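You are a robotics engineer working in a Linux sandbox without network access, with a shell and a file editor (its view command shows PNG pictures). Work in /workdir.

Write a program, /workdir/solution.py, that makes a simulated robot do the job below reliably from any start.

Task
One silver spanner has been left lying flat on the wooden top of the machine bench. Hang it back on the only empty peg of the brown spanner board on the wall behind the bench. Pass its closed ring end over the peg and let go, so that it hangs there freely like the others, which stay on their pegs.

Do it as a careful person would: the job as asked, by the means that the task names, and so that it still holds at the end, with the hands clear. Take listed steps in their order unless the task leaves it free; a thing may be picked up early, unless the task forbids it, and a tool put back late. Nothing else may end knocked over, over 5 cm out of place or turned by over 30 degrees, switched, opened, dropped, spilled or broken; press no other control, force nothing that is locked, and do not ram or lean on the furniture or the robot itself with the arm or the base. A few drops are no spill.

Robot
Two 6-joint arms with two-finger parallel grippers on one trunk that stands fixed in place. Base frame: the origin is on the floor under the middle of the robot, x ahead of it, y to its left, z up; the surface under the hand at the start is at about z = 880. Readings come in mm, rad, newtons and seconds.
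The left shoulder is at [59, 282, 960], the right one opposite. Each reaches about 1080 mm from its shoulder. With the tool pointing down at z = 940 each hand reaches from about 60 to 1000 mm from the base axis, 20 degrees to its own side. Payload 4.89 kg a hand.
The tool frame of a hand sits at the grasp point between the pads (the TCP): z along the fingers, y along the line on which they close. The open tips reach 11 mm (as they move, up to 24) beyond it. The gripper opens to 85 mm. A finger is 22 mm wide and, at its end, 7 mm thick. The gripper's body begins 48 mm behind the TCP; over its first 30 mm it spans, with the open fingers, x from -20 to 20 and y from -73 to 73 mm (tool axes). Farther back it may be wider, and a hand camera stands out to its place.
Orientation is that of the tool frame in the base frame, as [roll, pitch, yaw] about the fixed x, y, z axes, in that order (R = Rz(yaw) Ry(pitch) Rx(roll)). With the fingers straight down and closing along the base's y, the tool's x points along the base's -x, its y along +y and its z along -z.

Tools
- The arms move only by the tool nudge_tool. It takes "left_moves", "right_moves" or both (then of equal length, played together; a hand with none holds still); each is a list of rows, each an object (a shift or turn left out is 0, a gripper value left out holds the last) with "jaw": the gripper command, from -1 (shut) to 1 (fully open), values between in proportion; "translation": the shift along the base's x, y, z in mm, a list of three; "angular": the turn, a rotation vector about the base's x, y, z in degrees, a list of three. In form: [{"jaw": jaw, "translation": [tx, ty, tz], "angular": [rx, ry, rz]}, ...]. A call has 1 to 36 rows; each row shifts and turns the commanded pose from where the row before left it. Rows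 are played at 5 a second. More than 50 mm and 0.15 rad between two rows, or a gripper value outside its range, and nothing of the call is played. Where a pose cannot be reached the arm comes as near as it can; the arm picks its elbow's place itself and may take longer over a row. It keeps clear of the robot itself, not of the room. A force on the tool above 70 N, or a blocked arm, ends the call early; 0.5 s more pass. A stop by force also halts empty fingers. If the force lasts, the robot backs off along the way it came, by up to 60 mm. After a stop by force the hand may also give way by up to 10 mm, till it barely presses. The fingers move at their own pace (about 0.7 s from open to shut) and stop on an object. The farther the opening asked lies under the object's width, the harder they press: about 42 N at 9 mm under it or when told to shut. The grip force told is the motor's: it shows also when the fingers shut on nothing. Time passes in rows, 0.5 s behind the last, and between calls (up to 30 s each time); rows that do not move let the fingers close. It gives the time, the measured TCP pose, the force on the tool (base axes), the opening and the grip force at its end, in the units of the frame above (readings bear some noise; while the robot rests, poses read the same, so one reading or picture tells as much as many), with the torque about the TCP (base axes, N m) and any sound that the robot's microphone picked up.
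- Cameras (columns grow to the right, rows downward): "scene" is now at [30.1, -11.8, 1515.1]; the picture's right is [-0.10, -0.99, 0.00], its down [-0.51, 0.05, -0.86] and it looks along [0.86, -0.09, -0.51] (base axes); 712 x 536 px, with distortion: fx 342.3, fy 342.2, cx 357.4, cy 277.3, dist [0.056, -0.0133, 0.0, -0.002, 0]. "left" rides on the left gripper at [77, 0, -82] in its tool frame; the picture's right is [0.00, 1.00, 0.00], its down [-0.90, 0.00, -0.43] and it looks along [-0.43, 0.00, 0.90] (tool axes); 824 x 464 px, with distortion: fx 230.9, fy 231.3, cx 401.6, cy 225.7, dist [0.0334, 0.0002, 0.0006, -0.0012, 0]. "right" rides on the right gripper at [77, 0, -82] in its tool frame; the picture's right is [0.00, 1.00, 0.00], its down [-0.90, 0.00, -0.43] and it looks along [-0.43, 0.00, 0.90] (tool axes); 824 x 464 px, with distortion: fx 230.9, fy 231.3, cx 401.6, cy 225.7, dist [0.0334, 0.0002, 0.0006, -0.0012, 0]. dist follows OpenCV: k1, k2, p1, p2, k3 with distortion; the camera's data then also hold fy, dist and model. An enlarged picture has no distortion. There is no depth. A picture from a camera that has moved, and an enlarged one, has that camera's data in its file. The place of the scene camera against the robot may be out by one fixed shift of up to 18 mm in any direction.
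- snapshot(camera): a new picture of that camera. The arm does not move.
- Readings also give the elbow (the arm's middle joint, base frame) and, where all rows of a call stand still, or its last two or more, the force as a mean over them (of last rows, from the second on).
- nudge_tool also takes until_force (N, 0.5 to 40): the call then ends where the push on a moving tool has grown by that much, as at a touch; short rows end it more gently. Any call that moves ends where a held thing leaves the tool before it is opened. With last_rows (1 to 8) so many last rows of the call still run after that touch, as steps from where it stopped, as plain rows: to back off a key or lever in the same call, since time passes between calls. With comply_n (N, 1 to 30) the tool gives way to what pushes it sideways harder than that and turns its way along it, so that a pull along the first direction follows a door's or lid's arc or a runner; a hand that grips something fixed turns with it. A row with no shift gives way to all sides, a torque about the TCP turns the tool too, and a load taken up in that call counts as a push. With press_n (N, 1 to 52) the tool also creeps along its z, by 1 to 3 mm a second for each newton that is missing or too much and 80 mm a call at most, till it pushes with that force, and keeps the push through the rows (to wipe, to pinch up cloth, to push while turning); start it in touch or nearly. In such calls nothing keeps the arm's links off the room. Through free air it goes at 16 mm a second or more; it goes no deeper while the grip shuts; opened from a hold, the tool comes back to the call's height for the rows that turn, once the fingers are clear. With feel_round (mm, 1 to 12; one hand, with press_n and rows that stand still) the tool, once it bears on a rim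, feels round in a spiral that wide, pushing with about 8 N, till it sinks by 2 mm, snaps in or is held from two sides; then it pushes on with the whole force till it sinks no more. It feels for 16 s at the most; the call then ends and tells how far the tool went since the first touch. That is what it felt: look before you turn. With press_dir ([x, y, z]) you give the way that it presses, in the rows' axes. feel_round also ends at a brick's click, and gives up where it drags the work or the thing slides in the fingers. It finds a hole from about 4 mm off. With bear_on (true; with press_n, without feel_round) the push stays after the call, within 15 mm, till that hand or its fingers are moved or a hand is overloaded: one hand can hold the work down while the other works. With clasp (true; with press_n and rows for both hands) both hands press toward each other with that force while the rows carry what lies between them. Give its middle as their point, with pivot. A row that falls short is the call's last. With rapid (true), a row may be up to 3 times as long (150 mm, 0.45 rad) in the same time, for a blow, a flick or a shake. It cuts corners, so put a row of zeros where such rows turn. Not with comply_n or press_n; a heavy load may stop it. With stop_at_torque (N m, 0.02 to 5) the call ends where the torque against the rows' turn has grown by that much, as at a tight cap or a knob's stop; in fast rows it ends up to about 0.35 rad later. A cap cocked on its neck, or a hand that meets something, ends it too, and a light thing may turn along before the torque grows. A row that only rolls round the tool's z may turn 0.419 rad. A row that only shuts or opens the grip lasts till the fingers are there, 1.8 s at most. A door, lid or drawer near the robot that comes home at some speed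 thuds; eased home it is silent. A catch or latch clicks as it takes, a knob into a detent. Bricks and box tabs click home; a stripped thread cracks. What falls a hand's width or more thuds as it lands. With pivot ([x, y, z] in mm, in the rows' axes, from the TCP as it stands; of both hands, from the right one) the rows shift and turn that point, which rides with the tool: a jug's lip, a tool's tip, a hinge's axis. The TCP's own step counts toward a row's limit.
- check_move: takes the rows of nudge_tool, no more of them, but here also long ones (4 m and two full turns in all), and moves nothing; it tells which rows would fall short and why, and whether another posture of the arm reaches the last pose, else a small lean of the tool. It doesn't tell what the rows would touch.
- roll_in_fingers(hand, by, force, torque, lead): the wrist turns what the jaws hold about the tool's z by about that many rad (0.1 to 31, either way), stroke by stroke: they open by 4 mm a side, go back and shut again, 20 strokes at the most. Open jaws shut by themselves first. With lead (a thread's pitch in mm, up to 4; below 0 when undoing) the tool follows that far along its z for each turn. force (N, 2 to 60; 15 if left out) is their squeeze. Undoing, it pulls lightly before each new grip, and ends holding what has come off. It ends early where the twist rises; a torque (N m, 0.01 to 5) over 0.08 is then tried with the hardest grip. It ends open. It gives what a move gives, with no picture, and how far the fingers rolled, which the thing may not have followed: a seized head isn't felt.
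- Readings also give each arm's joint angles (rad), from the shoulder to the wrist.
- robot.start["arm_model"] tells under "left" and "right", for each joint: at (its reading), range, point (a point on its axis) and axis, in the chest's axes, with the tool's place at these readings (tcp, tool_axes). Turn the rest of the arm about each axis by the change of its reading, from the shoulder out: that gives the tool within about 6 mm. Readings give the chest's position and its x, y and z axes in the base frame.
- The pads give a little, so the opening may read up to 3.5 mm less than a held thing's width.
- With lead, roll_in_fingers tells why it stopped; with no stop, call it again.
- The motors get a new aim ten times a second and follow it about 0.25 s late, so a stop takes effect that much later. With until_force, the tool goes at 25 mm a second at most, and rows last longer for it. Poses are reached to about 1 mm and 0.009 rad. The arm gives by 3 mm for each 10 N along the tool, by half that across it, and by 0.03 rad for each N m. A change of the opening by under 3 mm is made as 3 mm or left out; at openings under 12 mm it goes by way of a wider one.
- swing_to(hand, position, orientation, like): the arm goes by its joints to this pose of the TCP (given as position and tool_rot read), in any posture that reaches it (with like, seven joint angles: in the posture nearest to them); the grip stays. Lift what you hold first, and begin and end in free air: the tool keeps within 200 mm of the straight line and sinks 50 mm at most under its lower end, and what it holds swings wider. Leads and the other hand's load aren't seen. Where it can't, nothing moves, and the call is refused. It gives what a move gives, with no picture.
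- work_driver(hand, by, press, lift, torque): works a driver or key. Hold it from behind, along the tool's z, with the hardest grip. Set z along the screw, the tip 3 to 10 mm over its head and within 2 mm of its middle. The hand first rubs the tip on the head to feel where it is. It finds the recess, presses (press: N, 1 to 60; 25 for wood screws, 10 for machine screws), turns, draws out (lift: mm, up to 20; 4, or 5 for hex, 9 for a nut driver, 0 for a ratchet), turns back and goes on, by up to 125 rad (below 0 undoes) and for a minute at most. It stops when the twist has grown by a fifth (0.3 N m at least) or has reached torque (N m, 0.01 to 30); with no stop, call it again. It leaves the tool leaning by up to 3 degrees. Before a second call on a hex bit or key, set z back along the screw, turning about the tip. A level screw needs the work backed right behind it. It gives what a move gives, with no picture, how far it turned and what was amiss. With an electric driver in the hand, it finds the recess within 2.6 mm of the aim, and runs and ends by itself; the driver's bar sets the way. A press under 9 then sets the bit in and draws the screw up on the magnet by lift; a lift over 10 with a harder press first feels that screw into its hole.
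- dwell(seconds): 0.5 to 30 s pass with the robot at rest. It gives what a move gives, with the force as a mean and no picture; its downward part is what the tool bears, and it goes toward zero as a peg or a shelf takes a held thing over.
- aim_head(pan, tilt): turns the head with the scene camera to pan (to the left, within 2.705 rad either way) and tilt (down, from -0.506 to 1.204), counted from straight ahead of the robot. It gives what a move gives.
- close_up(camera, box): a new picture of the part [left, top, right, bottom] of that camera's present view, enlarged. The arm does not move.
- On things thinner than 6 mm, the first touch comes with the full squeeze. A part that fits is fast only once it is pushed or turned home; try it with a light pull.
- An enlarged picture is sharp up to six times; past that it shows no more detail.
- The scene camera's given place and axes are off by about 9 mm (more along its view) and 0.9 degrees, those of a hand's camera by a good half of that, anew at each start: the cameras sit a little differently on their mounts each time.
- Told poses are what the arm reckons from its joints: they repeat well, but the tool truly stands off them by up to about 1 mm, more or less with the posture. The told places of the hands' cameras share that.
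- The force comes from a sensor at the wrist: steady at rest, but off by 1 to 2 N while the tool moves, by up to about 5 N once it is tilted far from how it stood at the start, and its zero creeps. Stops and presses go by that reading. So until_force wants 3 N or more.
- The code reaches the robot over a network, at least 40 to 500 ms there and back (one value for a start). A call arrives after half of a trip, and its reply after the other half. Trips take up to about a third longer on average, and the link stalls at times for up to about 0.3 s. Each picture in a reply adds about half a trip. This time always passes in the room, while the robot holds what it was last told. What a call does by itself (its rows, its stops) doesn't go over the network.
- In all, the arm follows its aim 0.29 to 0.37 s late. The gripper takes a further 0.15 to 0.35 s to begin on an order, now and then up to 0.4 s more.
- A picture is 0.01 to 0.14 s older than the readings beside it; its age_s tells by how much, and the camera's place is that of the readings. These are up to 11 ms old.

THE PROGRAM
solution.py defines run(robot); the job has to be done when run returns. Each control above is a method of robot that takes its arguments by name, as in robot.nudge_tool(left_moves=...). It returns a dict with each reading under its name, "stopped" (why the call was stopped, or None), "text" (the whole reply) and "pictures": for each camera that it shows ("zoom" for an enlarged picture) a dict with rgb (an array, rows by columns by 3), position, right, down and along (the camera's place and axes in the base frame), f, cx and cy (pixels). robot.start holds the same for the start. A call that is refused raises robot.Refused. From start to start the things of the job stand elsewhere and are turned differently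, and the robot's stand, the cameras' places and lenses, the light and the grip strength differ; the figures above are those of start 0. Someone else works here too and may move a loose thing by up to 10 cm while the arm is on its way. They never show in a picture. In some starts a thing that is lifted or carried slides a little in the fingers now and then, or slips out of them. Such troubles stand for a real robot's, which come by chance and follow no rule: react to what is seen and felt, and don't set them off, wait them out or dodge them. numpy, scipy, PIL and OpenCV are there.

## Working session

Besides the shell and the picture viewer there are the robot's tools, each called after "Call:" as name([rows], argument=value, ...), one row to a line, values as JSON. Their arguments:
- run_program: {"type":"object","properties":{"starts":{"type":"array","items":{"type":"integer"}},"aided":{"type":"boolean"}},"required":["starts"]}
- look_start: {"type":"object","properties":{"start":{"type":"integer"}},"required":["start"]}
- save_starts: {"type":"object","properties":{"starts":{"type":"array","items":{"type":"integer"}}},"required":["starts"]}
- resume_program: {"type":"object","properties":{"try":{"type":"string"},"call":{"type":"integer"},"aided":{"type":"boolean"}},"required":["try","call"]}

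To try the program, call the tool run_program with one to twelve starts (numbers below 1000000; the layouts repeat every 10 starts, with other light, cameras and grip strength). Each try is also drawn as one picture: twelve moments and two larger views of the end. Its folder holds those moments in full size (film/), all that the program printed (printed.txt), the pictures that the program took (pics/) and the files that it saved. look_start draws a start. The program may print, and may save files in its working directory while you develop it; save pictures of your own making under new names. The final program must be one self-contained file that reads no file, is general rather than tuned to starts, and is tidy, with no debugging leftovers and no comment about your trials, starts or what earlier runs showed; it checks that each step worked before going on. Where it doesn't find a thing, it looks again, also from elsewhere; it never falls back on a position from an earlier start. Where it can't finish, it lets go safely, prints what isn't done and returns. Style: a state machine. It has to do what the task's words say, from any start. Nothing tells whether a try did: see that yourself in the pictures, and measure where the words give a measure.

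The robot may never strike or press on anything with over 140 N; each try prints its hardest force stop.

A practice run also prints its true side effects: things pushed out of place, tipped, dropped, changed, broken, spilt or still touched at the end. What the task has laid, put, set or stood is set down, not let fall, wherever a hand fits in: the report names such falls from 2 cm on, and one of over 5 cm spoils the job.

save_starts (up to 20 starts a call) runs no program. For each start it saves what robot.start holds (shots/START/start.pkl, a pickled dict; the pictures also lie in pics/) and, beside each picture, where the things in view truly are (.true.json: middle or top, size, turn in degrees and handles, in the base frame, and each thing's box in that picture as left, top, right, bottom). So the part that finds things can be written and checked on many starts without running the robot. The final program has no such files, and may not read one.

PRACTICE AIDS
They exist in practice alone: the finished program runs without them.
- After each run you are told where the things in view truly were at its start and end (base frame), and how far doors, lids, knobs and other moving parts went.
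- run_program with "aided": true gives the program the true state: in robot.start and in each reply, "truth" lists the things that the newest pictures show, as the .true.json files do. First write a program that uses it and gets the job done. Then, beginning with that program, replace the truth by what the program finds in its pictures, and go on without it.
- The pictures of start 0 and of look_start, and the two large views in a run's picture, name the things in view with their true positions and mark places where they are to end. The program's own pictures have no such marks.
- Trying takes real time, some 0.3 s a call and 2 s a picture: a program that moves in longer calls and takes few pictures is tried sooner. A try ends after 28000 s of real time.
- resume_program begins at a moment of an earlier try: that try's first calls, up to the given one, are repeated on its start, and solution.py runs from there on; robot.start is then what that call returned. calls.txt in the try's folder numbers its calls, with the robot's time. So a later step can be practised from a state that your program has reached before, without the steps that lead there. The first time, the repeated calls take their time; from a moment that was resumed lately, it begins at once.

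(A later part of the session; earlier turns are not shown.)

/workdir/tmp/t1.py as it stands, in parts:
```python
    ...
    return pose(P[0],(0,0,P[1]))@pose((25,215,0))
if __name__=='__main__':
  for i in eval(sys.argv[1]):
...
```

Call:
run_program(starts=[0,2,3,4,5,6,7,8,9])

```text
start 0: the program ran to its end; ended at 22 s after 13 calls; force stops 0; side effects: none; picture: runs/009_start0/film.png
truly, at the start (base frame, mm): spanner middle [331.0, -11.0, 883.0], turned 33.0 degrees; seventh spanner peg top [963.0, -65.0, 1547.0], turned -90.0 degrees; arbor press ram middle [490.0, 130.0, 1175.0], slid to 0.0 (shut 0.0, open 78.0); ultrasonic bath lid middle [538.0, -350.0, 1078.0], turned to -0.0 degrees (shut 0.0, open 100.0); arbor press lever middle [612.0, 62.0, 1342.0], turned to 0.0 degrees (shut 0.0, open 124.0); ultrasonic start button middle [432.0, -360.0, 935.0], slid to -0.0 (shut 0.0, open 5.0); ultrasonic timer dial middle [429.0, -295.0, 920.0], turned to 0.0 degrees (shut 0.0, open 60.0); ultrasonic bath switch middle [424.0, -230.0, 919.0], turned to -25.0 degrees (shut -25.0, open 25.0); drill quill middle [510.0, 630.0, 1253.0], slid to -0.0 (shut 0.0, open 70.0); cream case bearing middle [598.0, -70.0, 958.0], slid to 0.0 (shut 0.0, open 10.0); drilled mounting plate middle [480.0, 430.0, 886.0], turned 78.0 degrees; crankcase half middle [598.0, -70.0, 917.0], turned 90.0 degrees; greasy bearing middle [350.0, -450.0, 885.0], turned 90.0 degrees; shop rag middle [728.0, 392.0, 881.0], its own corners [[827.0, 288.0, 881.0], [833.0, 486.0, 881.0], [634.0, 492.0, 881.0], [628.0, 295.0, 881.0]], 100% lying open
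truly, at the end (base frame, mm): spanner middle [331.0, -11.0, 883.0], turned 33.0 degrees; seventh spanner peg top [963.0, -65.0, 1547.0], turned -90.0 degrees; arbor press ram middle [490.0, 130.0, 1175.0], slid to 0.0 (shut 0.0, open 78.0); ultrasonic bath switch middle [424.0, -230.0, 919.0], turned to -25.0 degrees (shut -25.0, open 25.0); cream case bearing middle [598.0, -70.0, 958.0], slid to 0.0 (shut 0.0, open 10.0); arbor press lever middle [612.0, 62.0, 1342.0], turned to 0.0 degrees (shut 0.0, open 124.0); ultrasonic timer dial middle [429.0, -295.0, 920.0], turned to 0.0 degrees (shut 0.0, open 60.0); crankcase half middle [598.0, -70.0, 917.0], turned 90.0 degrees; ultrasonic bath lid middle [538.0, -350.0, 1078.0], turned to -0.0 degrees (shut 0.0, open 100.0); ultrasonic start button middle [432.0, -360.0, 935.0], slid to -0.0 (shut 0.0, open 5.0); drill quill middle [510.0, 630.0, 1253.0], slid to -0.0 (shut 0.0, open 70.0); drilled mounting plate middle [480.0, 430.0, 886.0], turned 78.0 degrees; greasy bearing middle [350.0, -450.0, 885.0], turned 90.0 degrees; shop rag middle [728.0, 392.0, 881.0], its own corners [[827.0, 288.0, 881.0], [833.0, 486.0, 881.0], [634.0, 492.0, 881.0], [628.0, 295.0, 881.0]], 100% lying open
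truly, parts that move: arbor press ram slides from 0 (shut) to 78 (open) mm: 0 at the start, 0 to 0 on the way, 0 at the end; ultrasonic bath lid turns from 0 (shut) to 100 (open) degrees: -0 at the start, -0 to -0 on the way, -0 at the end; arbor press lever turns from 0 (shut) to 124 (open) degrees: 0 at the start, 0 to 0 on the way, 0 at the end; ultrasonic start button slides from 0 (shut) to 5 (open) mm: -0 at the start, -0 to -0 on the way, -0 at the end; ultrasonic timer dial turns from 0 (shut) to 60 (open) degrees: 0 at the start, 0 to 0 on the way, 0 at the end; ultrasonic bath switch turns from -25 (shut) to 25 (open) degrees: -25 at the start, -25 to -25 on the way, -25 at the end; drill quill slides from 0 (shut) to 70 (open) mm: -0 at the start, -0 to -0 on the way, -0 at the end; cream case bearing slides from 0 (shut) to 10 (open) mm: 0 at the start, 0 to 0 on the way, 0 at the end
state: survey
bench [993.9 145.2] -1.14
state: choose_arm
state: calibrate
mount 5 106 [ 14.92 -10.31   2.24] [-0.625 -0.822 -2.5  ]
setback: the views of the hand's camera do not agree
state: recover
state: give_up
not done: the spanner is not on its peg

start 2: the program ran to its end; ended at 26 s after 14 calls; force stops 0; side effects: none; picture: runs/009_start2/film.png
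truly, at the start (base frame, mm): spanner middle [368.0, -50.0, 883.0], turned 90.0 degrees; seventh spanner peg top [963.0, -115.0, 1547.0], turned -90.0 degrees; ultrasonic bath lid middle [538.0, -400.0, 1078.0], turned to -0.0 degrees (shut 0.0, open 100.0); arbor press ram middle [490.0, 80.0, 1175.0], slid to 0.0 (shut 0.0, open 78.0); drill quill middle [510.0, 580.0, 1253.0], slid to -0.0 (shut 0.0, open 70.0); drill guard middle [445.0, 580.0, 1215.0], turned to 0.0 degrees (shut 0.0, open 110.0); arbor press lever middle [612.0, 12.0, 1342.0], turned to 0.0 degrees (shut 0.0, open 124.0); ultrasonic bath switch middle [424.0, -280.0, 919.0], turned to -25.0 degrees (shut -25.0, open 25.0); ultrasonic timer dial middle [429.0, -345.0, 920.0], turned to -0.0 degrees (shut 0.0, open 60.0); cream case bearing middle [424.0, -120.0, 958.0], slid to 0.0 (shut 0.0, open 10.0); ultrasonic start button middle [432.0, -410.0, 935.0], slid to -0.0 (shut 0.0, open 5.0); drilled mounting plate middle [480.0, 380.0, 886.0], turned 78.0 degrees; crankcase half middle [424.0, -120.0, 917.0], turned 90.0 degrees; shop rag middle [728.0, 342.0, 881.0], its own corners [[827.0, 238.0, 881.0], [833.0, 436.0, 881.0], [634.0, 442.0, 881.0], [628.0, 245.0, 881.0]], 100% lying open; greasy bearing middle [350.0, -500.0, 885.0], turned 90.0 degrees
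truly, at the end (base frame, mm): spanner middle [368.0, -50.0, 883.0], turned 90.0 degrees; seventh spanner peg top [963.0, -115.0, 1547.0], turned -90.0 degrees; cream case bearing middle [424.0, -120.0, 958.0], slid to 0.0 (shut 0.0, open 10.0); crankcase half middle [424.0, -120.0, 917.0], turned 90.0 degrees; arbor press ram middle [490.0, 80.0, 1175.0], slid to 0.0 (shut 0.0, open 78.0); ultrasonic bath switch middle [424.0, -280.0, 919.0], turned to -25.0 degrees (shut -25.0, open 25.0); ultrasonic timer dial middle [429.0, -345.0, 920.0], turned to -0.0 degrees (shut 0.0, open 60.0); drill quill middle [510.0, 580.0, 1253.0], slid to -0.0 (shut 0.0, open 70.0); ultrasonic bath lid middle [538.0, -400.0, 1078.0], turned to -0.0 degrees (shut 0.0, open 100.0); drill guard middle [445.0, 580.0, 1215.0], turned to 0.0 degrees (shut 0.0, open 110.0); arbor press lever middle [612.0, 12.0, 1342.0], turned to 0.0 degrees (shut 0.0, open 124.0); ultrasonic start button middle [432.0, -410.0, 935.0], slid to -0.0 (shut 0.0, open 5.0); drilled mounting plate middle [480.0, 380.0, 886.0], turned 78.0 degrees; shop rag middle [728.0, 342.0, 881.0], its own corners [[827.0, 238.0, 881.0], [833.0, 436.0, 881.0], [634.0, 442.0, 881.0], [628.0, 245.0, 881.0]], 100% lying open; greasy bearing middle [350.0, -500.0, 885.0], turned 90.0 degrees
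truly, parts that move: ultrasonic bath lid turns from 0 (shut) to 100 (open) degrees: -0 at the start, -0 to -0 on the way, -0 at the end; arbor press ram slides from 0 (shut) to 78 (open) mm: 0 at the start, 0 to 0 on the way, 0 at the end; drill quill slides from 0 (shut) to 70 (open) mm: -0 at the start, -0 to -0 on the way, -0 at the end; drill guard turns from 0 (shut) to 110 (open) degrees: 0 at the start, 0 to 0 on the way, 0 at the end; arbor press lever turns from 0 (shut) to 124 (open) degrees: 0 at the start, 0 to 0 on the way, 0 at the end; ultrasonic bath switch turns from -25 (shut) to 25 (open) degrees: -25 at the start, -25 to -25 on the way, -25 at the end; ultrasonic timer dial turns from 0 (shut) to 60 (open) degrees: -0 at the start, -0 to -0 on the way, -0 at the end; cream case bearing slides from 0 (shut) to 10 (open) mm: 0 at the start, 0 to 0 on the way, 0 at the end
state: survey
bench [987.6 108. ] 0.34
state: choose_arm
state: calibrate
mount 5 114 [  0.86   4.58 -11.28] [ 0.386 -0.905  2.5  ]
setback: the views of the hand's camera do not agree
state: recover
state: give_up
not done: the spanner is not on its peg

start 3: the program ran to its end; ended at 103 s after 43 calls; force stops 0; side effects: none; picture: runs/009_start3/film.png
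truly, at the start (base frame, mm): spanner middle [373.0, 0.0, 883.0], turned 90.0 degrees; seventh spanner peg top [963.0, -65.0, 1547.0], turned -90.0 degrees; arbor press ram middle [490.0, 130.0, 1175.0], slid to 0.0 (shut 0.0, open 78.0); ultrasonic bath lid middle [538.0, -350.0, 1078.0], turned to -0.0 degrees (shut 0.0, open 100.0); arbor press lever middle [612.0, 62.0, 1342.0], turned to 0.0 degrees (shut 0.0, open 124.0); ultrasonic start button middle [432.0, -360.0, 935.0], slid to -0.0 (shut 0.0, open 5.0); ultrasonic timer dial middle [429.0, -295.0, 920.0], turned to 0.0 degrees (shut 0.0, open 60.0); ultrasonic bath switch middle [424.0, -230.0, 919.0], turned to -25.0 degrees (shut -25.0, open 25.0); drill quill middle [510.0, 630.0, 1253.0], slid to -0.0 (shut 0.0, open 70.0); drill guard middle [445.0, 630.0, 1215.0], turned to 0.0 degrees (shut 0.0, open 110.0); cream case bearing middle [429.0, -70.0, 958.0], slid to 0.0 (shut 0.0, open 10.0); drill feed lever middle [529.0, 545.0, 1475.0], turned to -0.0 degrees (shut 0.0, open 100.0); drilled mounting plate middle [480.0, 430.0, 886.0], turned 78.0 degrees; crankcase half middle [429.0, -70.0, 917.0], turned 90.0 degrees; greasy bearing middle [350.0, -450.0, 885.0], turned 90.0 degrees; shop rag middle [728.0, 392.0, 881.0], its own corners [[827.0, 288.0, 881.0], [833.0, 486.0, 881.0], [634.0, 492.0, 881.0], [628.0, 295.0, 881.0]], 100% lying open
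truly, at the end (base frame, mm): spanner middle [371.0, 5.0, 883.0], turned 90.0 degrees; seventh spanner peg top [963.0, -65.0, 1547.0], turned -90.0 degrees; cream case bearing middle [429.0, -70.0, 958.0], slid to 0.0 (shut 0.0, open 10.0); crankcase half middle [429.0, -70.0, 917.0], turned 90.0 degrees; arbor press ram middle [490.0, 130.0, 1175.0], slid to 0.0 (shut 0.0, open 78.0); ultrasonic bath switch middle [424.0, -230.0, 919.0], turned to -25.0 degrees (shut -25.0, open 25.0); arbor press lever middle [612.0, 62.0, 1342.0], turned to 0.0 degrees (shut 0.0, open 124.0); ultrasonic timer dial middle [429.0, -295.0, 920.0], turned to 0.0 degrees (shut 0.0, open 60.0); bearings drawer middle [500.0, 250.0, 748.0], slid to 0.0 (shut 0.0, open 336.0); drill quill middle [510.0, 630.0, 1253.0], slid to -0.0 (shut 0.0, open 70.0); drill guard middle [445.0, 630.0, 1215.0], turned to 0.0 degrees (shut 0.0, open 110.0); drill feed lever middle [529.0, 545.0, 1475.0], turned to -0.0 degrees (shut 0.0, open 100.0); ultrasonic start button middle [432.0, -360.0, 935.0], slid to -0.0 (shut 0.0, open 5.0); drilled mounting plate middle [480.0, 430.0, 886.0], turned 78.0 degrees; ultrasonic bath lid middle [538.0, -350.0, 1078.0], turned to -0.0 degrees (shut 0.0, open 100.0); shop rag middle [728.0, 392.0, 881.0], its own corners [[827.0, 288.0, 881.0], [833.0, 486.0, 881.0], [634.0, 492.0, 881.0], [628.0, 295.0, 881.0]], 100% lying open
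truly, parts that move: arbor press ram slides from 0 (shut) to 78 (open) mm: 0 at the start, 0 to 0 on the way, 0 at the end; ultrasonic bath lid turns from 0 (shut) to 100 (open) degrees: -0 at the start, -0 to -0 on the way, -0 at the end; arbor press lever turns from 0 (shut) to 124 (open) degrees: 0 at the start, 0 to 0 on the way, 0 at the end; ultrasonic start button slides from 0 (shut) to 5 (open) mm: -0 at the start, -0 to -0 on the way, -0 at the end; ultrasonic timer dial turns from 0 (shut) to 60 (open) degrees: 0 at the start, 0 to 0 on the way, 0 at the end; ultrasonic bath switch turns from -25 (shut) to 25 (open) degrees: -25 at the start, -25 to -25 on the way, -25 at the end; drill quill slides from 0 (shut) to 70 (open) mm: -0 at the start, -0 to -0 on the way, -0 at the end; drill guard turns from 0 (shut) to 110 (open) degrees: 0 at the start, 0 to 0 on the way, 0 at the end
state: survey
bench [969.4 157.2] 0.48
state: choose_arm
state: calibrate
mount 5 152 [ 6.07 -4.56  2.03] [-0.993 -0.554 -1.105]
state: read_board
board [995.4 146.1] -0.35 [0.83 0.19 0.64 0.97] [0.34 0.61 0.62 0.79 0.85 0.85 0.05 0.61]
state: search
detect [([0.71, 0.7, 0.81, 0.58], array([287.,  -5., 874.])), ([0.34, 0.66, -0.25, 0.31], array([459.,  -3., 875.]))]
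state: inspect
inspect 5 [372.4  -1.  880.8] [-1.    -0.019  0.017] [-0.016 -0.022 -1.   ] [0.57, 0.61, 0.33, 0.44]
grasp worth 5.96703787691222 5199 35
grasp [76.  -0.2 22.4] [-5.  0.  0.] 24.4 True
state: reach_down
relook [3.703e+02 3.000e-01 8.808e+02] 2.8 [0.73, 0.69, 0.84, 0.0]
relook [369.1   1.9 880.8] 2.1 [0.62, 0.7, 0.88, 0.0]
touch [-0.4 -0.   1.8]
state: take
width 13.3
setback: the spanner has slipped out of the fingers
state: recover
state: give_up
not done: the spanner is not on its peg

start 4: the program ran to its end; ended at 112 s after 47 calls; force stops 0; side effects: none; picture: runs/009_start4/film.png
truly, at the start (base frame, mm): spanner middle [389.0, -50.0, 883.0], turned 90.0 degrees; seventh spanner peg top [963.0, -115.0, 1547.0], turned -90.0 degrees; ultrasonic bath lid middle [538.0, -400.0, 1078.0], turned to -0.0 degrees (shut 0.0, open 100.0); arbor press ram middle [490.0, 80.0, 1175.0], slid to 0.0 (shut 0.0, open 78.0); drill quill middle [510.0, 580.0, 1253.0], slid to -0.0 (shut 0.0, open 70.0); drill guard middle [445.0, 580.0, 1215.0], turned to 0.0 degrees (shut 0.0, open 110.0); arbor press lever middle [612.0, 12.0, 1342.0], turned to 0.0 degrees (shut 0.0, open 124.0); ultrasonic bath switch middle [424.0, -280.0, 919.0], turned to -25.0 degrees (shut -25.0, open 25.0); cream case bearing middle [445.0, -120.0, 958.0], slid to 0.0 (shut 0.0, open 10.0); drill feed lever middle [529.0, 495.0, 1475.0], turned to -0.0 degrees (shut 0.0, open 100.0); ultrasonic timer dial middle [429.0, -345.0, 920.0], turned to -0.0 degrees (shut 0.0, open 60.0); ultrasonic start button middle [432.0, -410.0, 935.0], slid to -0.0 (shut 0.0, open 5.0); drilled mounting plate middle [480.0, 380.0, 886.0], turned 78.0 degrees;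 crankcase half middle [445.0, -120.0, 917.0], turned 90.0 degrees; shop rag middle [728.0, 342.0, 881.0], its own corners [[827.0, 238.0, 881.0], [833.0, 436.0, 881.0], [634.0, 442.0, 881.0], [628.0, 245.0, 881.0]], 100% lying open; greasy bearing middle [350.0, -500.0, 885.0], turned 90.0 degrees
truly, at the end (base frame, mm): spanner middle [814.0, -147.0, 893.0], turned -178.0 degrees; seventh spanner peg top [963.0, -115.0, 1547.0], turned -90.0 degrees; arbor press ram middle [490.0, 80.0, 1175.0], slid to 0.0 (shut 0.0, open 78.0); arbor press lever middle [612.0, 12.0, 1342.0], turned to 0.0 degrees (shut 0.0, open 124.0); spanner middle [965.0, -200.0, 1464.0], turned -90.0 degrees; spanner middle [965.0, -30.0, 1445.0], turned -90.0 degrees; spanner middle [965.0, 55.0, 1436.0], turned -90.0 degrees; drill quill middle [510.0, 580.0, 1253.0], slid to -0.0 (shut 0.0, open 70.0); drill guard middle [445.0, 580.0, 1215.0], turned to 0.0 degrees (shut 0.0, open 110.0); drill feed lever middle [529.0, 495.0, 1475.0], turned to -0.0 degrees (shut 0.0, open 100.0); drilled mounting plate middle [480.0, 380.0, 886.0], turned 78.0 degrees; spanner middle [965.0, 140.0, 1427.0], turned -90.0 degrees; shop rag middle [728.0, 342.0, 881.0], its own corners [[827.0, 238.0, 881.0], [833.0, 436.0, 881.0], [634.0, 442.0, 881.0], [628.0, 245.0, 881.0]], 100% lying open; spanner middle [965.0, 225.0, 1418.0], turned -90.0 degrees; ultrasonic bath lid middle [538.0, -400.0, 1078.0], turned to -0.0 degrees (shut 0.0, open 100.0)
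truly, parts that move: ultrasonic bath lid turns from 0 (shut) to 100 (open) degrees: -0 at the start, -0 to -0 on the way, -0 at the end; arbor press ram slides from 0 (shut) to 78 (open) mm: 0 at the start, 0 to 0 on the way, 0 at the end; drill quill slides from 0 (shut) to 70 (open) mm: -0 at the start, -0 to -0 on the way, -0 at the end; drill guard turns from 0 (shut) to 110 (open) degrees: 0 at the start, 0 to 0 on the way, 0 at the end; arbor press lever turns from 0 (shut) to 124 (open) degrees: 0 at the start, 0 to 0 on the way, 0 at the end; ultrasonic bath switch turns from -25 (shut) to 25 (open) degrees: -25 at the start, -25 to -25 on the way, -25 at the end; cream case bearing slides from 0 (shut) to 10 (open) mm: 0 at the start, 0 to 0 on the way, 0 at the end; drill feed lever turns from 0 (shut) to 100 (open) degrees: -0 at the start, -0 to -0 on the way, -0 at the end
state: survey
bench [980.9  91.3] -1.26
state: choose_arm
state: calibrate
mount 5 145 [-2.66 -3.32  7.27] [0.389 0.34  0.048]
state: read_board
board [989.9  96. ] 0.04 [0.85 0.1  0.6  1.  ] [0.24 0.66 0.58 0.57 0.76 0.86 0.05 0.77]
state: search
detect [([0.68, 0.59, 0.77, 0.54], array([305., -50., 883.])), ([0.27, 0.56, -0.04, 0.27], array([470., -50., 873.]))]
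state: inspect
inspect 5 [388.6 -50.7 883.1] [-1.     0.006  0.008] [-0.008 -0.033 -0.999] [0.67, 0.61, 0.42, 0.63]
grasp worth 7.46703787691222 5718 1
grasp [76.   0.  20.7] [0. 0. 0.] 24.4 True
state: reach_down
relook [388.8 -50.6 883.1] 0.4 [0.65, 0.62, 0.52, 0.0]
relook [389.1 -50.8 883.1] 0.4 [0.6, 0.67, 0.26, 0.0]
touch [0.3 0.2 0.2]
state: take
width 12.7
state: carry
held [76.7 -1.  21.4] [0.2 1.4 0.3] [0.58, 0.62, 0.41, 0.0]
setback: the spanner has slipped out of the fingers
state: recover
state: give_up
not done: the spanner is not on its peg

start 5: the program ran to its end; ended at 150 s after 66 calls; force stops 0; side effects: none; picture: runs/009_start5/film.png
truly, at the start (base frame, mm): spanner middle [732.0, -378.0, 883.0], turned 45.0 degrees; seventh spanner peg top [953.0, -692.0, 1547.0], turned -135.0 degrees; arbor press ram middle [757.0, -219.0, 1175.0], slid to 0.0 (shut 0.0, open 78.0); arbor press lever middle [795.0, -354.0, 1342.0], turned to 0.0 degrees (shut 0.0, open 124.0); ultrasonic bath switch middle [456.0, -427.0, 919.0], turned to -25.0 degrees (shut -25.0, open 25.0); ultrasonic bath lid middle [451.0, -592.0, 1078.0], turned to -0.0 degrees (shut 0.0, open 100.0); ultrasonic timer dial middle [413.0, -477.0, 920.0], turned to -0.0 degrees (shut 0.0, open 60.0); cream case bearing middle [722.0, -467.0, 958.0], slid to 0.0 (shut 0.0, open 10.0); ultrasonic start button middle [369.0, -524.0, 935.0], slid to -0.0 (shut 0.0, open 5.0); crankcase half middle [722.0, -467.0, 917.0], turned 45.0 degrees
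truly, at the end (base frame, mm): spanner middle [951.0, -690.0, 1455.0], turned -132.0 degrees; seventh spanner peg top [953.0, -692.0, 1547.0], turned -135.0 degrees; arbor press ram middle [757.0, -219.0, 1175.0], slid to 0.0 (shut 0.0, open 78.0); arbor press lever middle [795.0, -354.0, 1342.0], turned to 0.0 degrees (shut 0.0, open 124.0); ultrasonic bath switch middle [456.0, -427.0, 919.0], turned to -25.0 degrees (shut -25.0, open 25.0); ultrasonic bath lid middle [451.0, -592.0, 1078.0], turned to -0.0 degrees (shut 0.0, open 100.0); ultrasonic timer dial middle [413.0, -477.0, 920.0], turned to -0.0 degrees (shut 0.0, open 60.0); cream case bearing middle [722.0, -467.0, 958.0], slid to 0.0 (shut 0.0, open 10.0); ultrasonic start button middle [369.0, -524.0, 935.0], slid to -0.0 (shut 0.0, open 5.0); crankcase half middle [722.0, -467.0, 917.0], turned 45.0 degrees
truly, parts that move: arbor press ram slides from 0 (shut) to 78 (open) mm: 0 at the start, 0 to 0 on the way, 0 at the end; arbor press lever turns from 0 (shut) to 124 (open) degrees: 0 at the start, 0 to 0 on the way, 0 at the end; ultrasonic bath switch turns from -25 (shut) to 25 (open) degrees: -25 at the start, -25 to -25 on the way, -25 at the end; ultrasonic bath lid turns from 0 (shut) to 100 (open) degrees: -0 at the start, -0 to -0 on the way, -0 at the end; ultrasonic timer dial turns from 0 (shut) to 60 (open) degrees: -0 at the start, -0 to -0 on the way, -0 at the end; cream case bearing slides from 0 (shut) to 10 (open) mm: 0 at the start, 0 to 0 on the way, 0 at the end; ultrasonic start button slides from 0 (shut) to 5 (open) mm: -0 at the start, -0 to -0 on the way, -0 at the end; bearings drawer slides from 0 (shut) to 336 (open) mm: 0 at the start, 0 to 0 on the way, 0 at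 the end
state: survey
bench [1118.3 -554.7] -45.1
state: choose_arm
state: calibrate
mount 7 496 [1.43 0.34 0.18] [ 0.427  0.12  -0.27 ]
state: read_board
board [1122.2 -559.9] -44.86 [0.92 0.29 0.64 1.  ] [0.6  0.7  0.59 0.75 0.88 0.85 0.07 0.73]
state: search
detect [([0.62, 0.58, 0.8, 0.0], array([ 673., -320.,  882.])), ([0.46, 0.25, -0.05, 0.17], array([ 636., -252.,  866.]))]
state: inspect
inspect 4 [ 730.7 -378.6  883.1] [-0.706  0.708  0.001] [-0.009 -0.008 -1.   ] [0.83, 0.7, 0.68, 0.6]
grasp worth -0.6295785355816874 566 1
grasp [80.   1.3 22.3] [5. 0. 0.] 19.1 True
state: reach_down
relook [ 731.1 -378.2  883.1] 0.9 [0.7, 0.69, 0.69, 0.0]
relook [ 730.9 -378.1  883.1] 0.3 [0.71, 0.71, 0.15, 0.0]
touch [0.7 0.5 0.3]
state: take
width 13.3
state: carry
held [80.8 -0.5 22.1] [ 4.8 -1.4  0. ] [0.58, 0.65, 0.79, 0.0]
state: aim
tip [ 934.2 -674.  1548.2] [-1.4  3.5  0.1] 0.16
held [80.9 -0.4 22.1] [ 1.8  1.  -0.5] [0.64, 0.65, 0.0, 0.0]
state: thread
held [80.8 -0.4 22.1] [ 2.1 -0.9  0.3] [0.64, 0.68, 0.0, 0.0]
lowered True 3.3 [-0.346  0.826  0.482  2.918  1.95   3.025]
state: release
state: verify
verify [0.73 0.65 0.64 0.75 0.87 0.84 0.75 0.69]
state: finish
done: the spanner hangs on its peg

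start 6: the program ran to its end; ended at 174 s after 66 calls; force stops 0; side effects: none; picture: runs/009_start6/film.png
truly, at the start (base frame, mm): spanner middle [366.0, -62.0, 883.0], turned -74.0 degrees; seventh spanner peg top [963.0, -115.0, 1547.0], turned -90.0 degrees; ultrasonic bath lid middle [538.0, -400.0, 1078.0], turned to -0.0 degrees (shut 0.0, open 100.0); arbor press ram middle [490.0, 80.0, 1175.0], slid to 0.0 (shut 0.0, open 78.0); drill quill middle [510.0, 580.0, 1253.0], slid to -0.0 (shut 0.0, open 70.0); drill guard middle [445.0, 580.0, 1215.0], turned to 0.0 degrees (shut 0.0, open 110.0); arbor press lever middle [612.0, 12.0, 1342.0], turned to 0.0 degrees (shut 0.0, open 124.0); cream case bearing middle [557.0, -120.0, 958.0], slid to 0.0 (shut 0.0, open 10.0); ultrasonic bath switch middle [424.0, -280.0, 919.0], turned to -25.0 degrees (shut -25.0, open 25.0); ultrasonic timer dial middle [429.0, -345.0, 920.0], turned to 0.0 degrees (shut 0.0, open 60.0); ultrasonic start button middle [432.0, -410.0, 935.0], slid to -0.0 (shut 0.0, open 5.0); drilled mounting plate middle [480.0, 380.0, 886.0], turned 78.0 degrees; crankcase half middle [557.0, -120.0, 917.0], turned 90.0 degrees; shop rag middle [728.0, 342.0, 881.0], its own corners [[827.0, 238.0, 881.0], [833.0, 436.0, 881.0], [634.0, 442.0, 881.0], [628.0, 245.0, 881.0]], 100% lying open; greasy bearing middle [350.0, -500.0, 885.0], turned 90.0 degrees
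truly, at the end (base frame, mm): spanner middle [961.0, -115.0, 1455.0], turned -91.0 degrees; seventh spanner peg top [963.0, -115.0, 1547.0], turned -90.0 degrees; ultrasonic bath lid middle [538.0, -400.0, 1078.0], turned to -0.0 degrees (shut 0.0, open 100.0); arbor press ram middle [490.0, 80.0, 1175.0], slid to 0.0 (shut 0.0, open 78.0); drill quill middle [510.0, 580.0, 1253.0], slid to -0.0 (shut 0.0, open 70.0); drill guard middle [445.0, 580.0, 1215.0], turned to 0.0 degrees (shut 0.0, open 110.0); arbor press lever middle [612.0, 12.0, 1342.0], turned to 0.0 degrees (shut 0.0, open 124.0); cream case bearing middle [557.0, -120.0, 958.0], slid to 0.0 (shut 0.0, open 10.0); ultrasonic bath switch middle [424.0, -280.0, 919.0], turned to -25.0 degrees (shut -25.0, open 25.0); ultrasonic timer dial middle [429.0, -345.0, 920.0], turned to 0.0 degrees (shut 0.0, open 60.0); ultrasonic start button middle [432.0, -410.0, 935.0], slid to -0.0 (shut 0.0, open 5.0); drilled mounting plate middle [480.0, 380.0, 886.0], turned 78.0 degrees; crankcase half middle [557.0, -120.0, 917.0], turned 90.0 degrees; shop rag middle [728.0, 342.0, 881.0], its own corners [[827.0, 238.0, 881.0], [833.0, 436.0, 881.0], [634.0, 442.0, 881.0], [628.0, 245.0, 881.0]], 100% lying open; greasy bearing middle [350.0, -500.0, 885.0], turned 90.0 degrees
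truly, parts that move: ultrasonic bath lid turns from 0 (shut) to 100 (open) degrees: -0 at the start, -0 to -0 on the way, -0 at the end; arbor press ram slides from 0 (shut) to 78 (open) mm: 0 at the start, 0 to 0 on the way, 0 at the end; drill quill slides from 0 (shut) to 70 (open) mm: -0 at the start, -0 to -0 on the way, -0 at the end; drill guard turns from 0 (shut) to 110 (open) degrees: 0 at the start, 0 to 0 on the way, 0 at the end; arbor press lever turns from 0 (shut) to 124 (open) degrees: 0 at the start, 0 to 0 on the way, 0 at the end; cream case bearing slides from 0 (shut) to 10 (open) mm: 0 at the start, 0 to 0 on the way, 0 at the end; ultrasonic bath switch turns from -25 (shut) to 25 (open) degrees: -25 at the start, -25 to -25 on the way, -25 at the end; ultrasonic timer dial turns from 0 (shut) to 60 (open) degrees: 0 at the start, 0 to 0 on the way, 0 at the end
state: survey
bench [964.6 103. ] 0.21
state: choose_arm
state: calibrate
mount 5 171 [-6.51 -1.1  -6.8 ] [-0.091  0.208  0.754]
state: read_board
board [989.1 100.4] 0.42 [0.97 0.11 0.57 1.  ] [0.37 0.74 0.64 0.77 0.87 0.83 0.04 0.78]
state: search
detect [([0.67, 0.62, 0.74, 0.64], array([448., -39., 884.])), ([0.29, 0.62, -0.21, 0.25], array([283., -85., 877.]))]
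state: inspect
inspect 5 [367.3 -61.  883.3] [0.964 0.267 0.   ] [-0.004  0.017 -1.   ] [0.63, 0.68, 0.61, 0.55]
grasp worth 7.7670378769122195 8476 1
grasp [88.   0.  20.7] [0. 0. 0.] 24.4 True
state: reach_down
relook [366.9 -60.7 883.3] 0.8 [0.65, 0.73, 0.18, 0.0]
relook [366.8 -61.  883.3] 0.8 [0.69, 0.71, 0.5, 0.0]
touch [ 0.6 -0.4 -0.2]
state: take
width 12.9
state: carry
held [86.6 -1.4 22. ] [ 4.2 -0.5  0.6] [0.52, 0.69, 0.62, 0.0]
state: aim
tip [ 938.2 -113.5 1547.1] [-3.2  1.5 -1.1] 0.1
held [86.5 -1.3 22. ] [ 0.7 -2.6  0.7] [0.69, 0.63, 0.0, 0.0]
state: thread
held [86.7 -1.2 22.3] [-2.3  2.3 -0.2] [0.71, 0.68, 0.0, 0.0]
lowered True 3.5 [0.239 0.852 0.447 2.89  1.81  3.026]
state: release
state: verify
verify [0.64 0.66 0.58 0.68 0.85 0.81 0.84 0.77]
state: finish
done: the spanner hangs on its peg

start 7: the program ran to its end; ended at 170 s after 62 calls; force stops 0; side effects: none; picture: runs/009_start7/film.png
truly, at the start (base frame, mm): spanner middle [365.0, -50.0, 883.0], turned 90.0 degrees; seventh spanner peg top [963.0, -115.0, 1547.0], turned -90.0 degrees; ultrasonic bath lid middle [538.0, -400.0, 1078.0], turned to -0.0 degrees (shut 0.0, open 100.0); arbor press ram middle [490.0, 80.0, 1175.0], slid to 0.0 (shut 0.0, open 78.0); drill quill middle [510.0, 580.0, 1253.0], slid to -0.0 (shut 0.0, open 70.0); drill guard middle [445.0, 580.0, 1215.0], turned to 0.0 degrees (shut 0.0, open 110.0); arbor press lever middle [612.0, 12.0, 1342.0], turned to 0.0 degrees (shut 0.0, open 124.0); ultrasonic bath switch middle [424.0, -280.0, 919.0], turned to -25.0 degrees (shut -25.0, open 25.0); ultrasonic timer dial middle [429.0, -345.0, 920.0], turned to 0.0 degrees (shut 0.0, open 60.0); cream case bearing middle [421.0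, -120.0, 958.0], slid to 0.0 (shut 0.0, open 10.0); ultrasonic start button middle [432.0, -410.0, 935.0], slid to -0.0 (shut 0.0, open 5.0); drilled mounting plate middle [480.0, 380.0, 886.0], turned 78.0 degrees; crankcase half middle [421.0, -120.0, 917.0], turned 90.0 degrees; shop rag middle [728.0, 342.0, 881.0], its own corners [[827.0, 238.0, 881.0], [833.0, 436.0, 881.0], [634.0, 442.0, 881.0], [628.0, 245.0, 881.0]], 100% lying open; greasy bearing middle [350.0, -500.0, 885.0], turned 90.0 degrees
truly, at the end (base frame, mm): spanner middle [960.0, -115.0, 1455.0], turned -87.0 degrees; seventh spanner peg top [963.0, -115.0, 1547.0], turned -90.0 degrees; ultrasonic bath lid middle [538.0, -400.0, 1078.0], turned to -0.0 degrees (shut 0.0, open 100.0); arbor press ram middle [490.0, 80.0, 1175.0], slid to 0.0 (shut 0.0, open 78.0); drill quill middle [510.0, 580.0, 1253.0], slid to -0.0 (shut 0.0, open 70.0); drill guard middle [445.0, 580.0, 1215.0], turned to 0.0 degrees (shut 0.0, open 110.0); arbor press lever middle [612.0, 12.0, 1342.0], turned to 0.0 degrees (shut 0.0, open 124.0); ultrasonic bath switch middle [424.0, -280.0, 919.0], turned to -25.0 degrees (shut -25.0, open 25.0); ultrasonic timer dial middle [429.0, -345.0, 920.0], turned to 0.0 degrees (shut 0.0, open 60.0); cream case bearing middle [421.0, -120.0, 958.0], slid to 0.0 (shut 0.0, open 10.0); ultrasonic start button middle [432.0, -410.0, 935.0], slid to -0.0 (shut 0.0, open 5.0); drilled mounting plate middle [480.0, 380.0, 886.0], turned 78.0 degrees; crankcase half middle [421.0, -120.0, 917.0], turned 90.0 degrees; shop rag middle [728.0, 342.0, 881.0], its own corners [[827.0, 238.0, 881.0], [833.0, 436.0, 881.0], [634.0, 442.0, 881.0], [628.0, 245.0, 881.0]], 100% lying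 open; greasy bearing middle [350.0, -500.0, 885.0], turned 90.0 degrees
truly, parts that move: ultrasonic bath lid turns from 0 (shut) to 100 (open) degrees: -0 at the start, -0 to -0 on the way, -0 at the end; arbor press ram slides from 0 (shut) to 78 (open) mm: 0 at the start, 0 to 0 on the way, 0 at the end; drill quill slides from 0 (shut) to 70 (open) mm: -0 at the start, -0 to -0 on the way, -0 at the end; drill guard turns from 0 (shut) to 110 (open) degrees: 0 at the start, 0 to 0 on the way, 0 at the end; arbor press lever turns from 0 (shut) to 124 (open) degrees: 0 at the start, 0 to 0 on the way, 0 at the end; ultrasonic bath switch turns from -25 (shut) to 25 (open) degrees: -25 at the start, -25 to -25 on the way, -25 at the end; ultrasonic timer dial turns from 0 (shut) to 60 (open) degrees: 0 at the start, 0 to 0 on the way, 0 at the end; cream case bearing slides from 0 (shut) to 10 (open) mm: 0 at the start, 0 to 0 on the way, 0 at the end
state: survey
bench [959.8 100.8] -0.78
state: choose_arm
state: calibrate
mount 5 169 [0.18 3.22 0.37] [-0.292 -0.099  0.323]
state: read_board
board [990.4 100.4] 0.15 [0.97 0.1  0.61 0.97] [0.49 0.66 0.62 0.79 0.86 0.86 0.05 0.73]
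state: search
detect [([0.75, 0.66, 0.79, 0.63], array([282., -49., 882.])), ([0.32, 0.61, -0.26, 0.26], array([454., -52., 885.]))]
state: inspect
inspect 5 [364.9 -50.2 882.5] [-1.     0.006  0.009] [-0.009  0.001 -1.   ] [0.74, 0.65, 0.52, 0.57]
grasp worth 7.367037876912219 5279 1
grasp [72.   0.  20.7] [0. 0. 0.] 24.4 True
state: reach_down
relook [365.2 -50.  882.5] 0.8 [0.79, 0.68, 0.78, 0.0]
relook [365.5 -50.5 882.5] 0.9 [0.75, 0.71, 0.78, 0.0]
touch [ 0.5 -0.1  0.8]
state: take
width 12.7
state: carry
held [72.8 -1.  23.8] [3.3 2.7 0.2] [0.64, 0.79, 0.0, 0.0]
state: aim
tip [ 938.7 -114.9 1547.5] [-3.  -0.2 -0.6] 0.19
held [72.7 -0.9 23.7] [ 1.8  2.8 -0.5] [0.62, 0.64, 0.0, 0.0]
state: thread
held [72.7 -0.8 23.7] [-0.1  2.6  0.7] [0.65, 0.66, 0.0, 0.0]
lowered True 4.5 [0.206 0.799 0.461 2.793 1.7   2.967]
state: release
state: verify
verify [0.77 0.68 0.62 0.74 0.82 0.87 0.75 0.74]
state: finish
done: the spanner hangs on its peg

start 8: the program ran to its end; ended at 25 s after 14 calls; force stops 0; side effects: none; picture: runs/009_start8/film.png
truly, at the start (base frame, mm): spanner middle [493.0, -50.0, 883.0], turned 90.0 degrees; seventh spanner peg top [963.0, -115.0, 1547.0], turned -90.0 degrees; ultrasonic bath lid middle [538.0, -400.0, 1078.0], turned to -0.0 degrees (shut 0.0, open 100.0); arbor press ram middle [490.0, 80.0, 1175.0], slid to 0.0 (shut 0.0, open 78.0); drill quill middle [510.0, 580.0, 1253.0], slid to -0.0 (shut 0.0, open 70.0); drill guard middle [445.0, 580.0, 1215.0], turned to 0.0 degrees (shut 0.0, open 110.0); arbor press lever middle [612.0, 12.0, 1342.0], turned to 0.0 degrees (shut 0.0, open 124.0); cream case bearing middle [549.0, -120.0, 958.0], slid to 0.0 (shut 0.0, open 10.0); ultrasonic bath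 switch middle [424.0, -280.0, 919.0], turned to -25.0 degrees (shut -25.0, open 25.0); drill feed lever middle [529.0, 495.0, 1475.0], turned to -0.0 degrees (shut 0.0, open 100.0); ultrasonic timer dial middle [429.0, -345.0, 920.0], turned to -0.0 degrees (shut 0.0, open 60.0); ultrasonic start button middle [432.0, -410.0, 935.0], slid to -0.0 (shut 0.0, open 5.0); drilled mounting plate middle [480.0, 380.0, 886.0], turned 78.0 degrees; crankcase half middle [549.0, -120.0, 917.0], turned 90.0 degrees; shop rag middle [728.0, 342.0, 881.0], its own corners [[827.0, 238.0, 881.0], [833.0, 436.0, 881.0], [634.0, 442.0, 881.0], [628.0, 245.0, 881.0]], 100% lying open; greasy bearing middle [350.0, -500.0, 885.0], turned 90.0 degrees
truly, at the end (base frame, mm): spanner middle [493.0, -50.0, 883.0], turned 90.0 degrees; seventh spanner peg top [963.0, -115.0, 1547.0], turned -90.0 degrees; cream case bearing middle [549.0, -120.0, 958.0], slid to 0.0 (shut 0.0, open 10.0); arbor press ram middle [490.0, 80.0, 1175.0], slid to 0.0 (shut 0.0, open 78.0); ultrasonic bath switch middle [424.0, -280.0, 919.0], turned to -25.0 degrees (shut -25.0, open 25.0); crankcase half middle [549.0, -120.0, 917.0], turned 90.0 degrees; ultrasonic timer dial middle [429.0, -345.0, 920.0], turned to -0.0 degrees (shut 0.0, open 60.0); ultrasonic bath lid middle [538.0, -400.0, 1078.0], turned to -0.0 degrees (shut 0.0, open 100.0); drill quill middle [510.0, 580.0, 1253.0], slid to -0.0 (shut 0.0, open 70.0); drill guard middle [445.0, 580.0, 1215.0], turned to 0.0 degrees (shut 0.0, open 110.0); ultrasonic start button middle [432.0, -410.0, 935.0], slid to -0.0 (shut 0.0, open 5.0); arbor press lever middle [612.0, 12.0, 1342.0], turned to 0.0 degrees (shut 0.0, open 124.0); drill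 feed lever middle [529.0, 495.0, 1475.0], turned to -0.0 degrees (shut 0.0, open 100.0); drilled mounting plate middle [480.0, 380.0, 886.0], turned 78.0 degrees; greasy bearing middle [350.0, -500.0, 885.0], turned 90.0 degrees; shop rag middle [728.0, 342.0, 881.0], its own corners [[827.0, 238.0, 881.0], [833.0, 436.0, 881.0], [634.0, 442.0, 881.0], [628.0, 245.0, 881.0]], 100% lying open
truly, parts that move: ultrasonic bath lid turns from 0 (shut) to 100 (open) degrees: -0 at the start, -0 to -0 on the way, -0 at the end; arbor press ram slides from 0 (shut) to 78 (open) mm: 0 at the start, 0 to 0 on the way, 0 at the end; drill quill slides from 0 (shut) to 70 (open) mm: -0 at the start, -0 to -0 on the way, -0 at the end; drill guard turns from 0 (shut) to 110 (open) degrees: 0 at the start, 0 to 0 on the way, 0 at the end; arbor press lever turns from 0 (shut) to 124 (open) degrees: 0 at the start, 0 to 0 on the way, 0 at the end; cream case bearing slides from 0 (shut) to 10 (open) mm: 0 at the start, 0 to 0 on the way, 0 at the end; ultrasonic bath switch turns from -25 (shut) to 25 (open) degrees: -25 at the start, -25 to -25 on the way, -25 at the end; drill feed lever turns from 0 (shut) to 100 (open) degrees: -0 at the start, -0 to -0 on the way, -0 at the end
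state: survey
bench [1001.3   95.4] -0.38
state: choose_arm
state: calibrate
mount 5 72 [ 14.02 -20.62  10.69] [-2.23  -2.266 -2.5  ]
setback: the views of the hand's camera do not agree
state: recover
state: give_up
not done: the spanner is not on its peg

start 9: the program ran to its end; ended at 41 s after 20 calls; force stops 0; side effects: none; picture: runs/009_start9/film.png
truly, at the start (base frame, mm): spanner middle [397.0, -63.0, 883.0], turned 76.0 degrees; seventh spanner peg top [963.0, -115.0, 1547.0], turned -90.0 degrees; ultrasonic bath lid middle [538.0, -400.0, 1078.0], turned to -0.0 degrees (shut 0.0, open 100.0); arbor press ram middle [490.0, 80.0, 1175.0], slid to 0.0 (shut 0.0, open 78.0); drill quill middle [510.0, 580.0, 1253.0], slid to -0.0 (shut 0.0, open 70.0); drill guard middle [445.0, 580.0, 1215.0], turned to 0.0 degrees (shut 0.0, open 110.0); arbor press lever middle [612.0, 12.0, 1342.0], turned to 0.0 degrees (shut 0.0, open 124.0); ultrasonic bath switch middle [424.0, -280.0, 919.0], turned to -25.0 degrees (shut -25.0, open 25.0); ultrasonic timer dial middle [429.0, -345.0, 920.0], turned to -0.0 degrees (shut 0.0, open 60.0); cream case bearing middle [598.0, -120.0, 958.0], slid to 0.0 (shut 0.0, open 10.0); ultrasonic start button middle [432.0, -410.0, 935.0], slid to -0.0 (shut 0.0, open 5.0); drilled mounting plate middle [480.0, 380.0, 886.0], turned 78.0 degrees; crankcase half middle [598.0, -120.0, 917.0], turned 90.0 degrees; shop rag middle [728.0, 342.0, 881.0], its own corners [[827.0, 238.0, 881.0], [833.0, 436.0, 881.0], [634.0, 442.0, 881.0], [628.0, 245.0, 881.0]], 100% lying open; greasy bearing middle [350.0, -500.0, 885.0], turned 90.0 degrees
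truly, at the end (base frame, mm): spanner middle [397.0, -63.0, 883.0], turned 76.0 degrees; seventh spanner peg top [963.0, -115.0, 1547.0], turned -90.0 degrees; arbor press ram middle [490.0, 80.0, 1175.0], slid to 0.0 (shut 0.0, open 78.0); arbor press lever middle [612.0, 12.0, 1342.0], turned to 0.0 degrees (shut 0.0, open 124.0); drill quill middle [510.0, 580.0, 1253.0], slid to -0.0 (shut 0.0, open 70.0); drill guard middle [445.0, 580.0, 1215.0], turned to 0.0 degrees (shut 0.0, open 110.0); drill feed lever middle [529.0, 495.0, 1475.0], turned to -0.0 degrees (shut 0.0, open 100.0); drilled mounting plate middle [480.0, 380.0, 886.0], turned 78.0 degrees; shop rag middle [728.0, 342.0, 881.0], its own corners [[827.0, 238.0, 881.0], [833.0, 436.0, 881.0], [634.0, 442.0, 881.0], [628.0, 245.0, 881.0]], 100% lying open
truly, parts that move: ultrasonic bath lid turns from 0 (shut) to 100 (open) degrees: -0 at the start, -0 to -0 on the way, -0 at the end; arbor press ram slides from 0 (shut) to 78 (open) mm: 0 at the start, 0 to 0 on the way, 0 at the end; drill quill slides from 0 (shut) to 70 (open) mm: -0 at the start, -0 to -0 on the way, -0 at the end; drill guard turns from 0 (shut) to 110 (open) degrees: 0 at the start, 0 to 0 on the way, 0 at the end; arbor press lever turns from 0 (shut) to 124 (open) degrees: 0 at the start, 0 to 0 on the way, 0 at the end; ultrasonic bath switch turns from -25 (shut) to 25 (open) degrees: -25 at the start, -25 to -25 on the way, -25 at the end; ultrasonic timer dial turns from 0 (shut) to 60 (open) degrees: -0 at the start, -0 to -0 on the way, -0 at the end; cream case bearing slides from 0 (shut) to 10 (open) mm: 0 at the start, 0 to 0 on the way, 0 at the end
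state: survey
bench [976.4  95.3] 0.52
state: choose_arm
state: calibrate
mount 5 122 [5.79 4.16 1.13] [ 0.295 -0.757  2.5  ]
state: read_board
board [982.9  96.9] -4.0 [0.88 0.08 0.23 0.67] [0.77 0.7  0.71 0.46 0.64 0.69 0.08 0.61]
board [980.3  94.8] -2.72 [0.76 0.04 0.29 0.67] [0.75 0.7  0.57 0.44 0.45 0.58 0.08 0.58]
board [968.9 101.5] -3.77 [0.84 0.34 0.26 0.76] [0.71 0.63 0.46 0.48 0.4  0.41 0.07 0.57]
setback: no single empty peg is to be seen
state: recover
state: give_up
not done: the spanner is not on its peg
```

```bash
cd /workdir && cat > tmp/mont.py <<'E'
import sys,glob,cv2,numpy as np
def mont(files,out,cols=2,w=None):
    ims=[cv2.imread(f) for f in files]
    W=w or max(i.shape[1] for i in ims)
    ims=[cv2.resize(i,(W,int(i.shape[0]*W/i.shape[1])),interpolation=cv2.INTER_AREA) for i in ims]
    H=max(i.shape[0] for i in ims)
    ims=[np.pad(i,((0,H-i.shape[0]),(0,0),(0,0))) for i in ims]
    for f,i in zip(files,ims): cv2.putText(i,f.split('/')[-1],(5,18),0,0.55,(0,255,255),2)
    while len(ims)%cols: ims.append(np.zeros_like(ims[0]))
    cv2.imwrite(out,np.vstack([np.hstack(ims[i:i+cols]) for i in range(0,len(ims),cols)]))
if __name__=='__main__':
    mont(sys.argv[4:],sys.argv[1],int(sys.argv[2]),int(sys.argv[3]) or None)
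E
python3 tmp/mont.py tmp/a.png 2 700 runs/009_start8/pics/*_right.png
```

```text
(no output)
```

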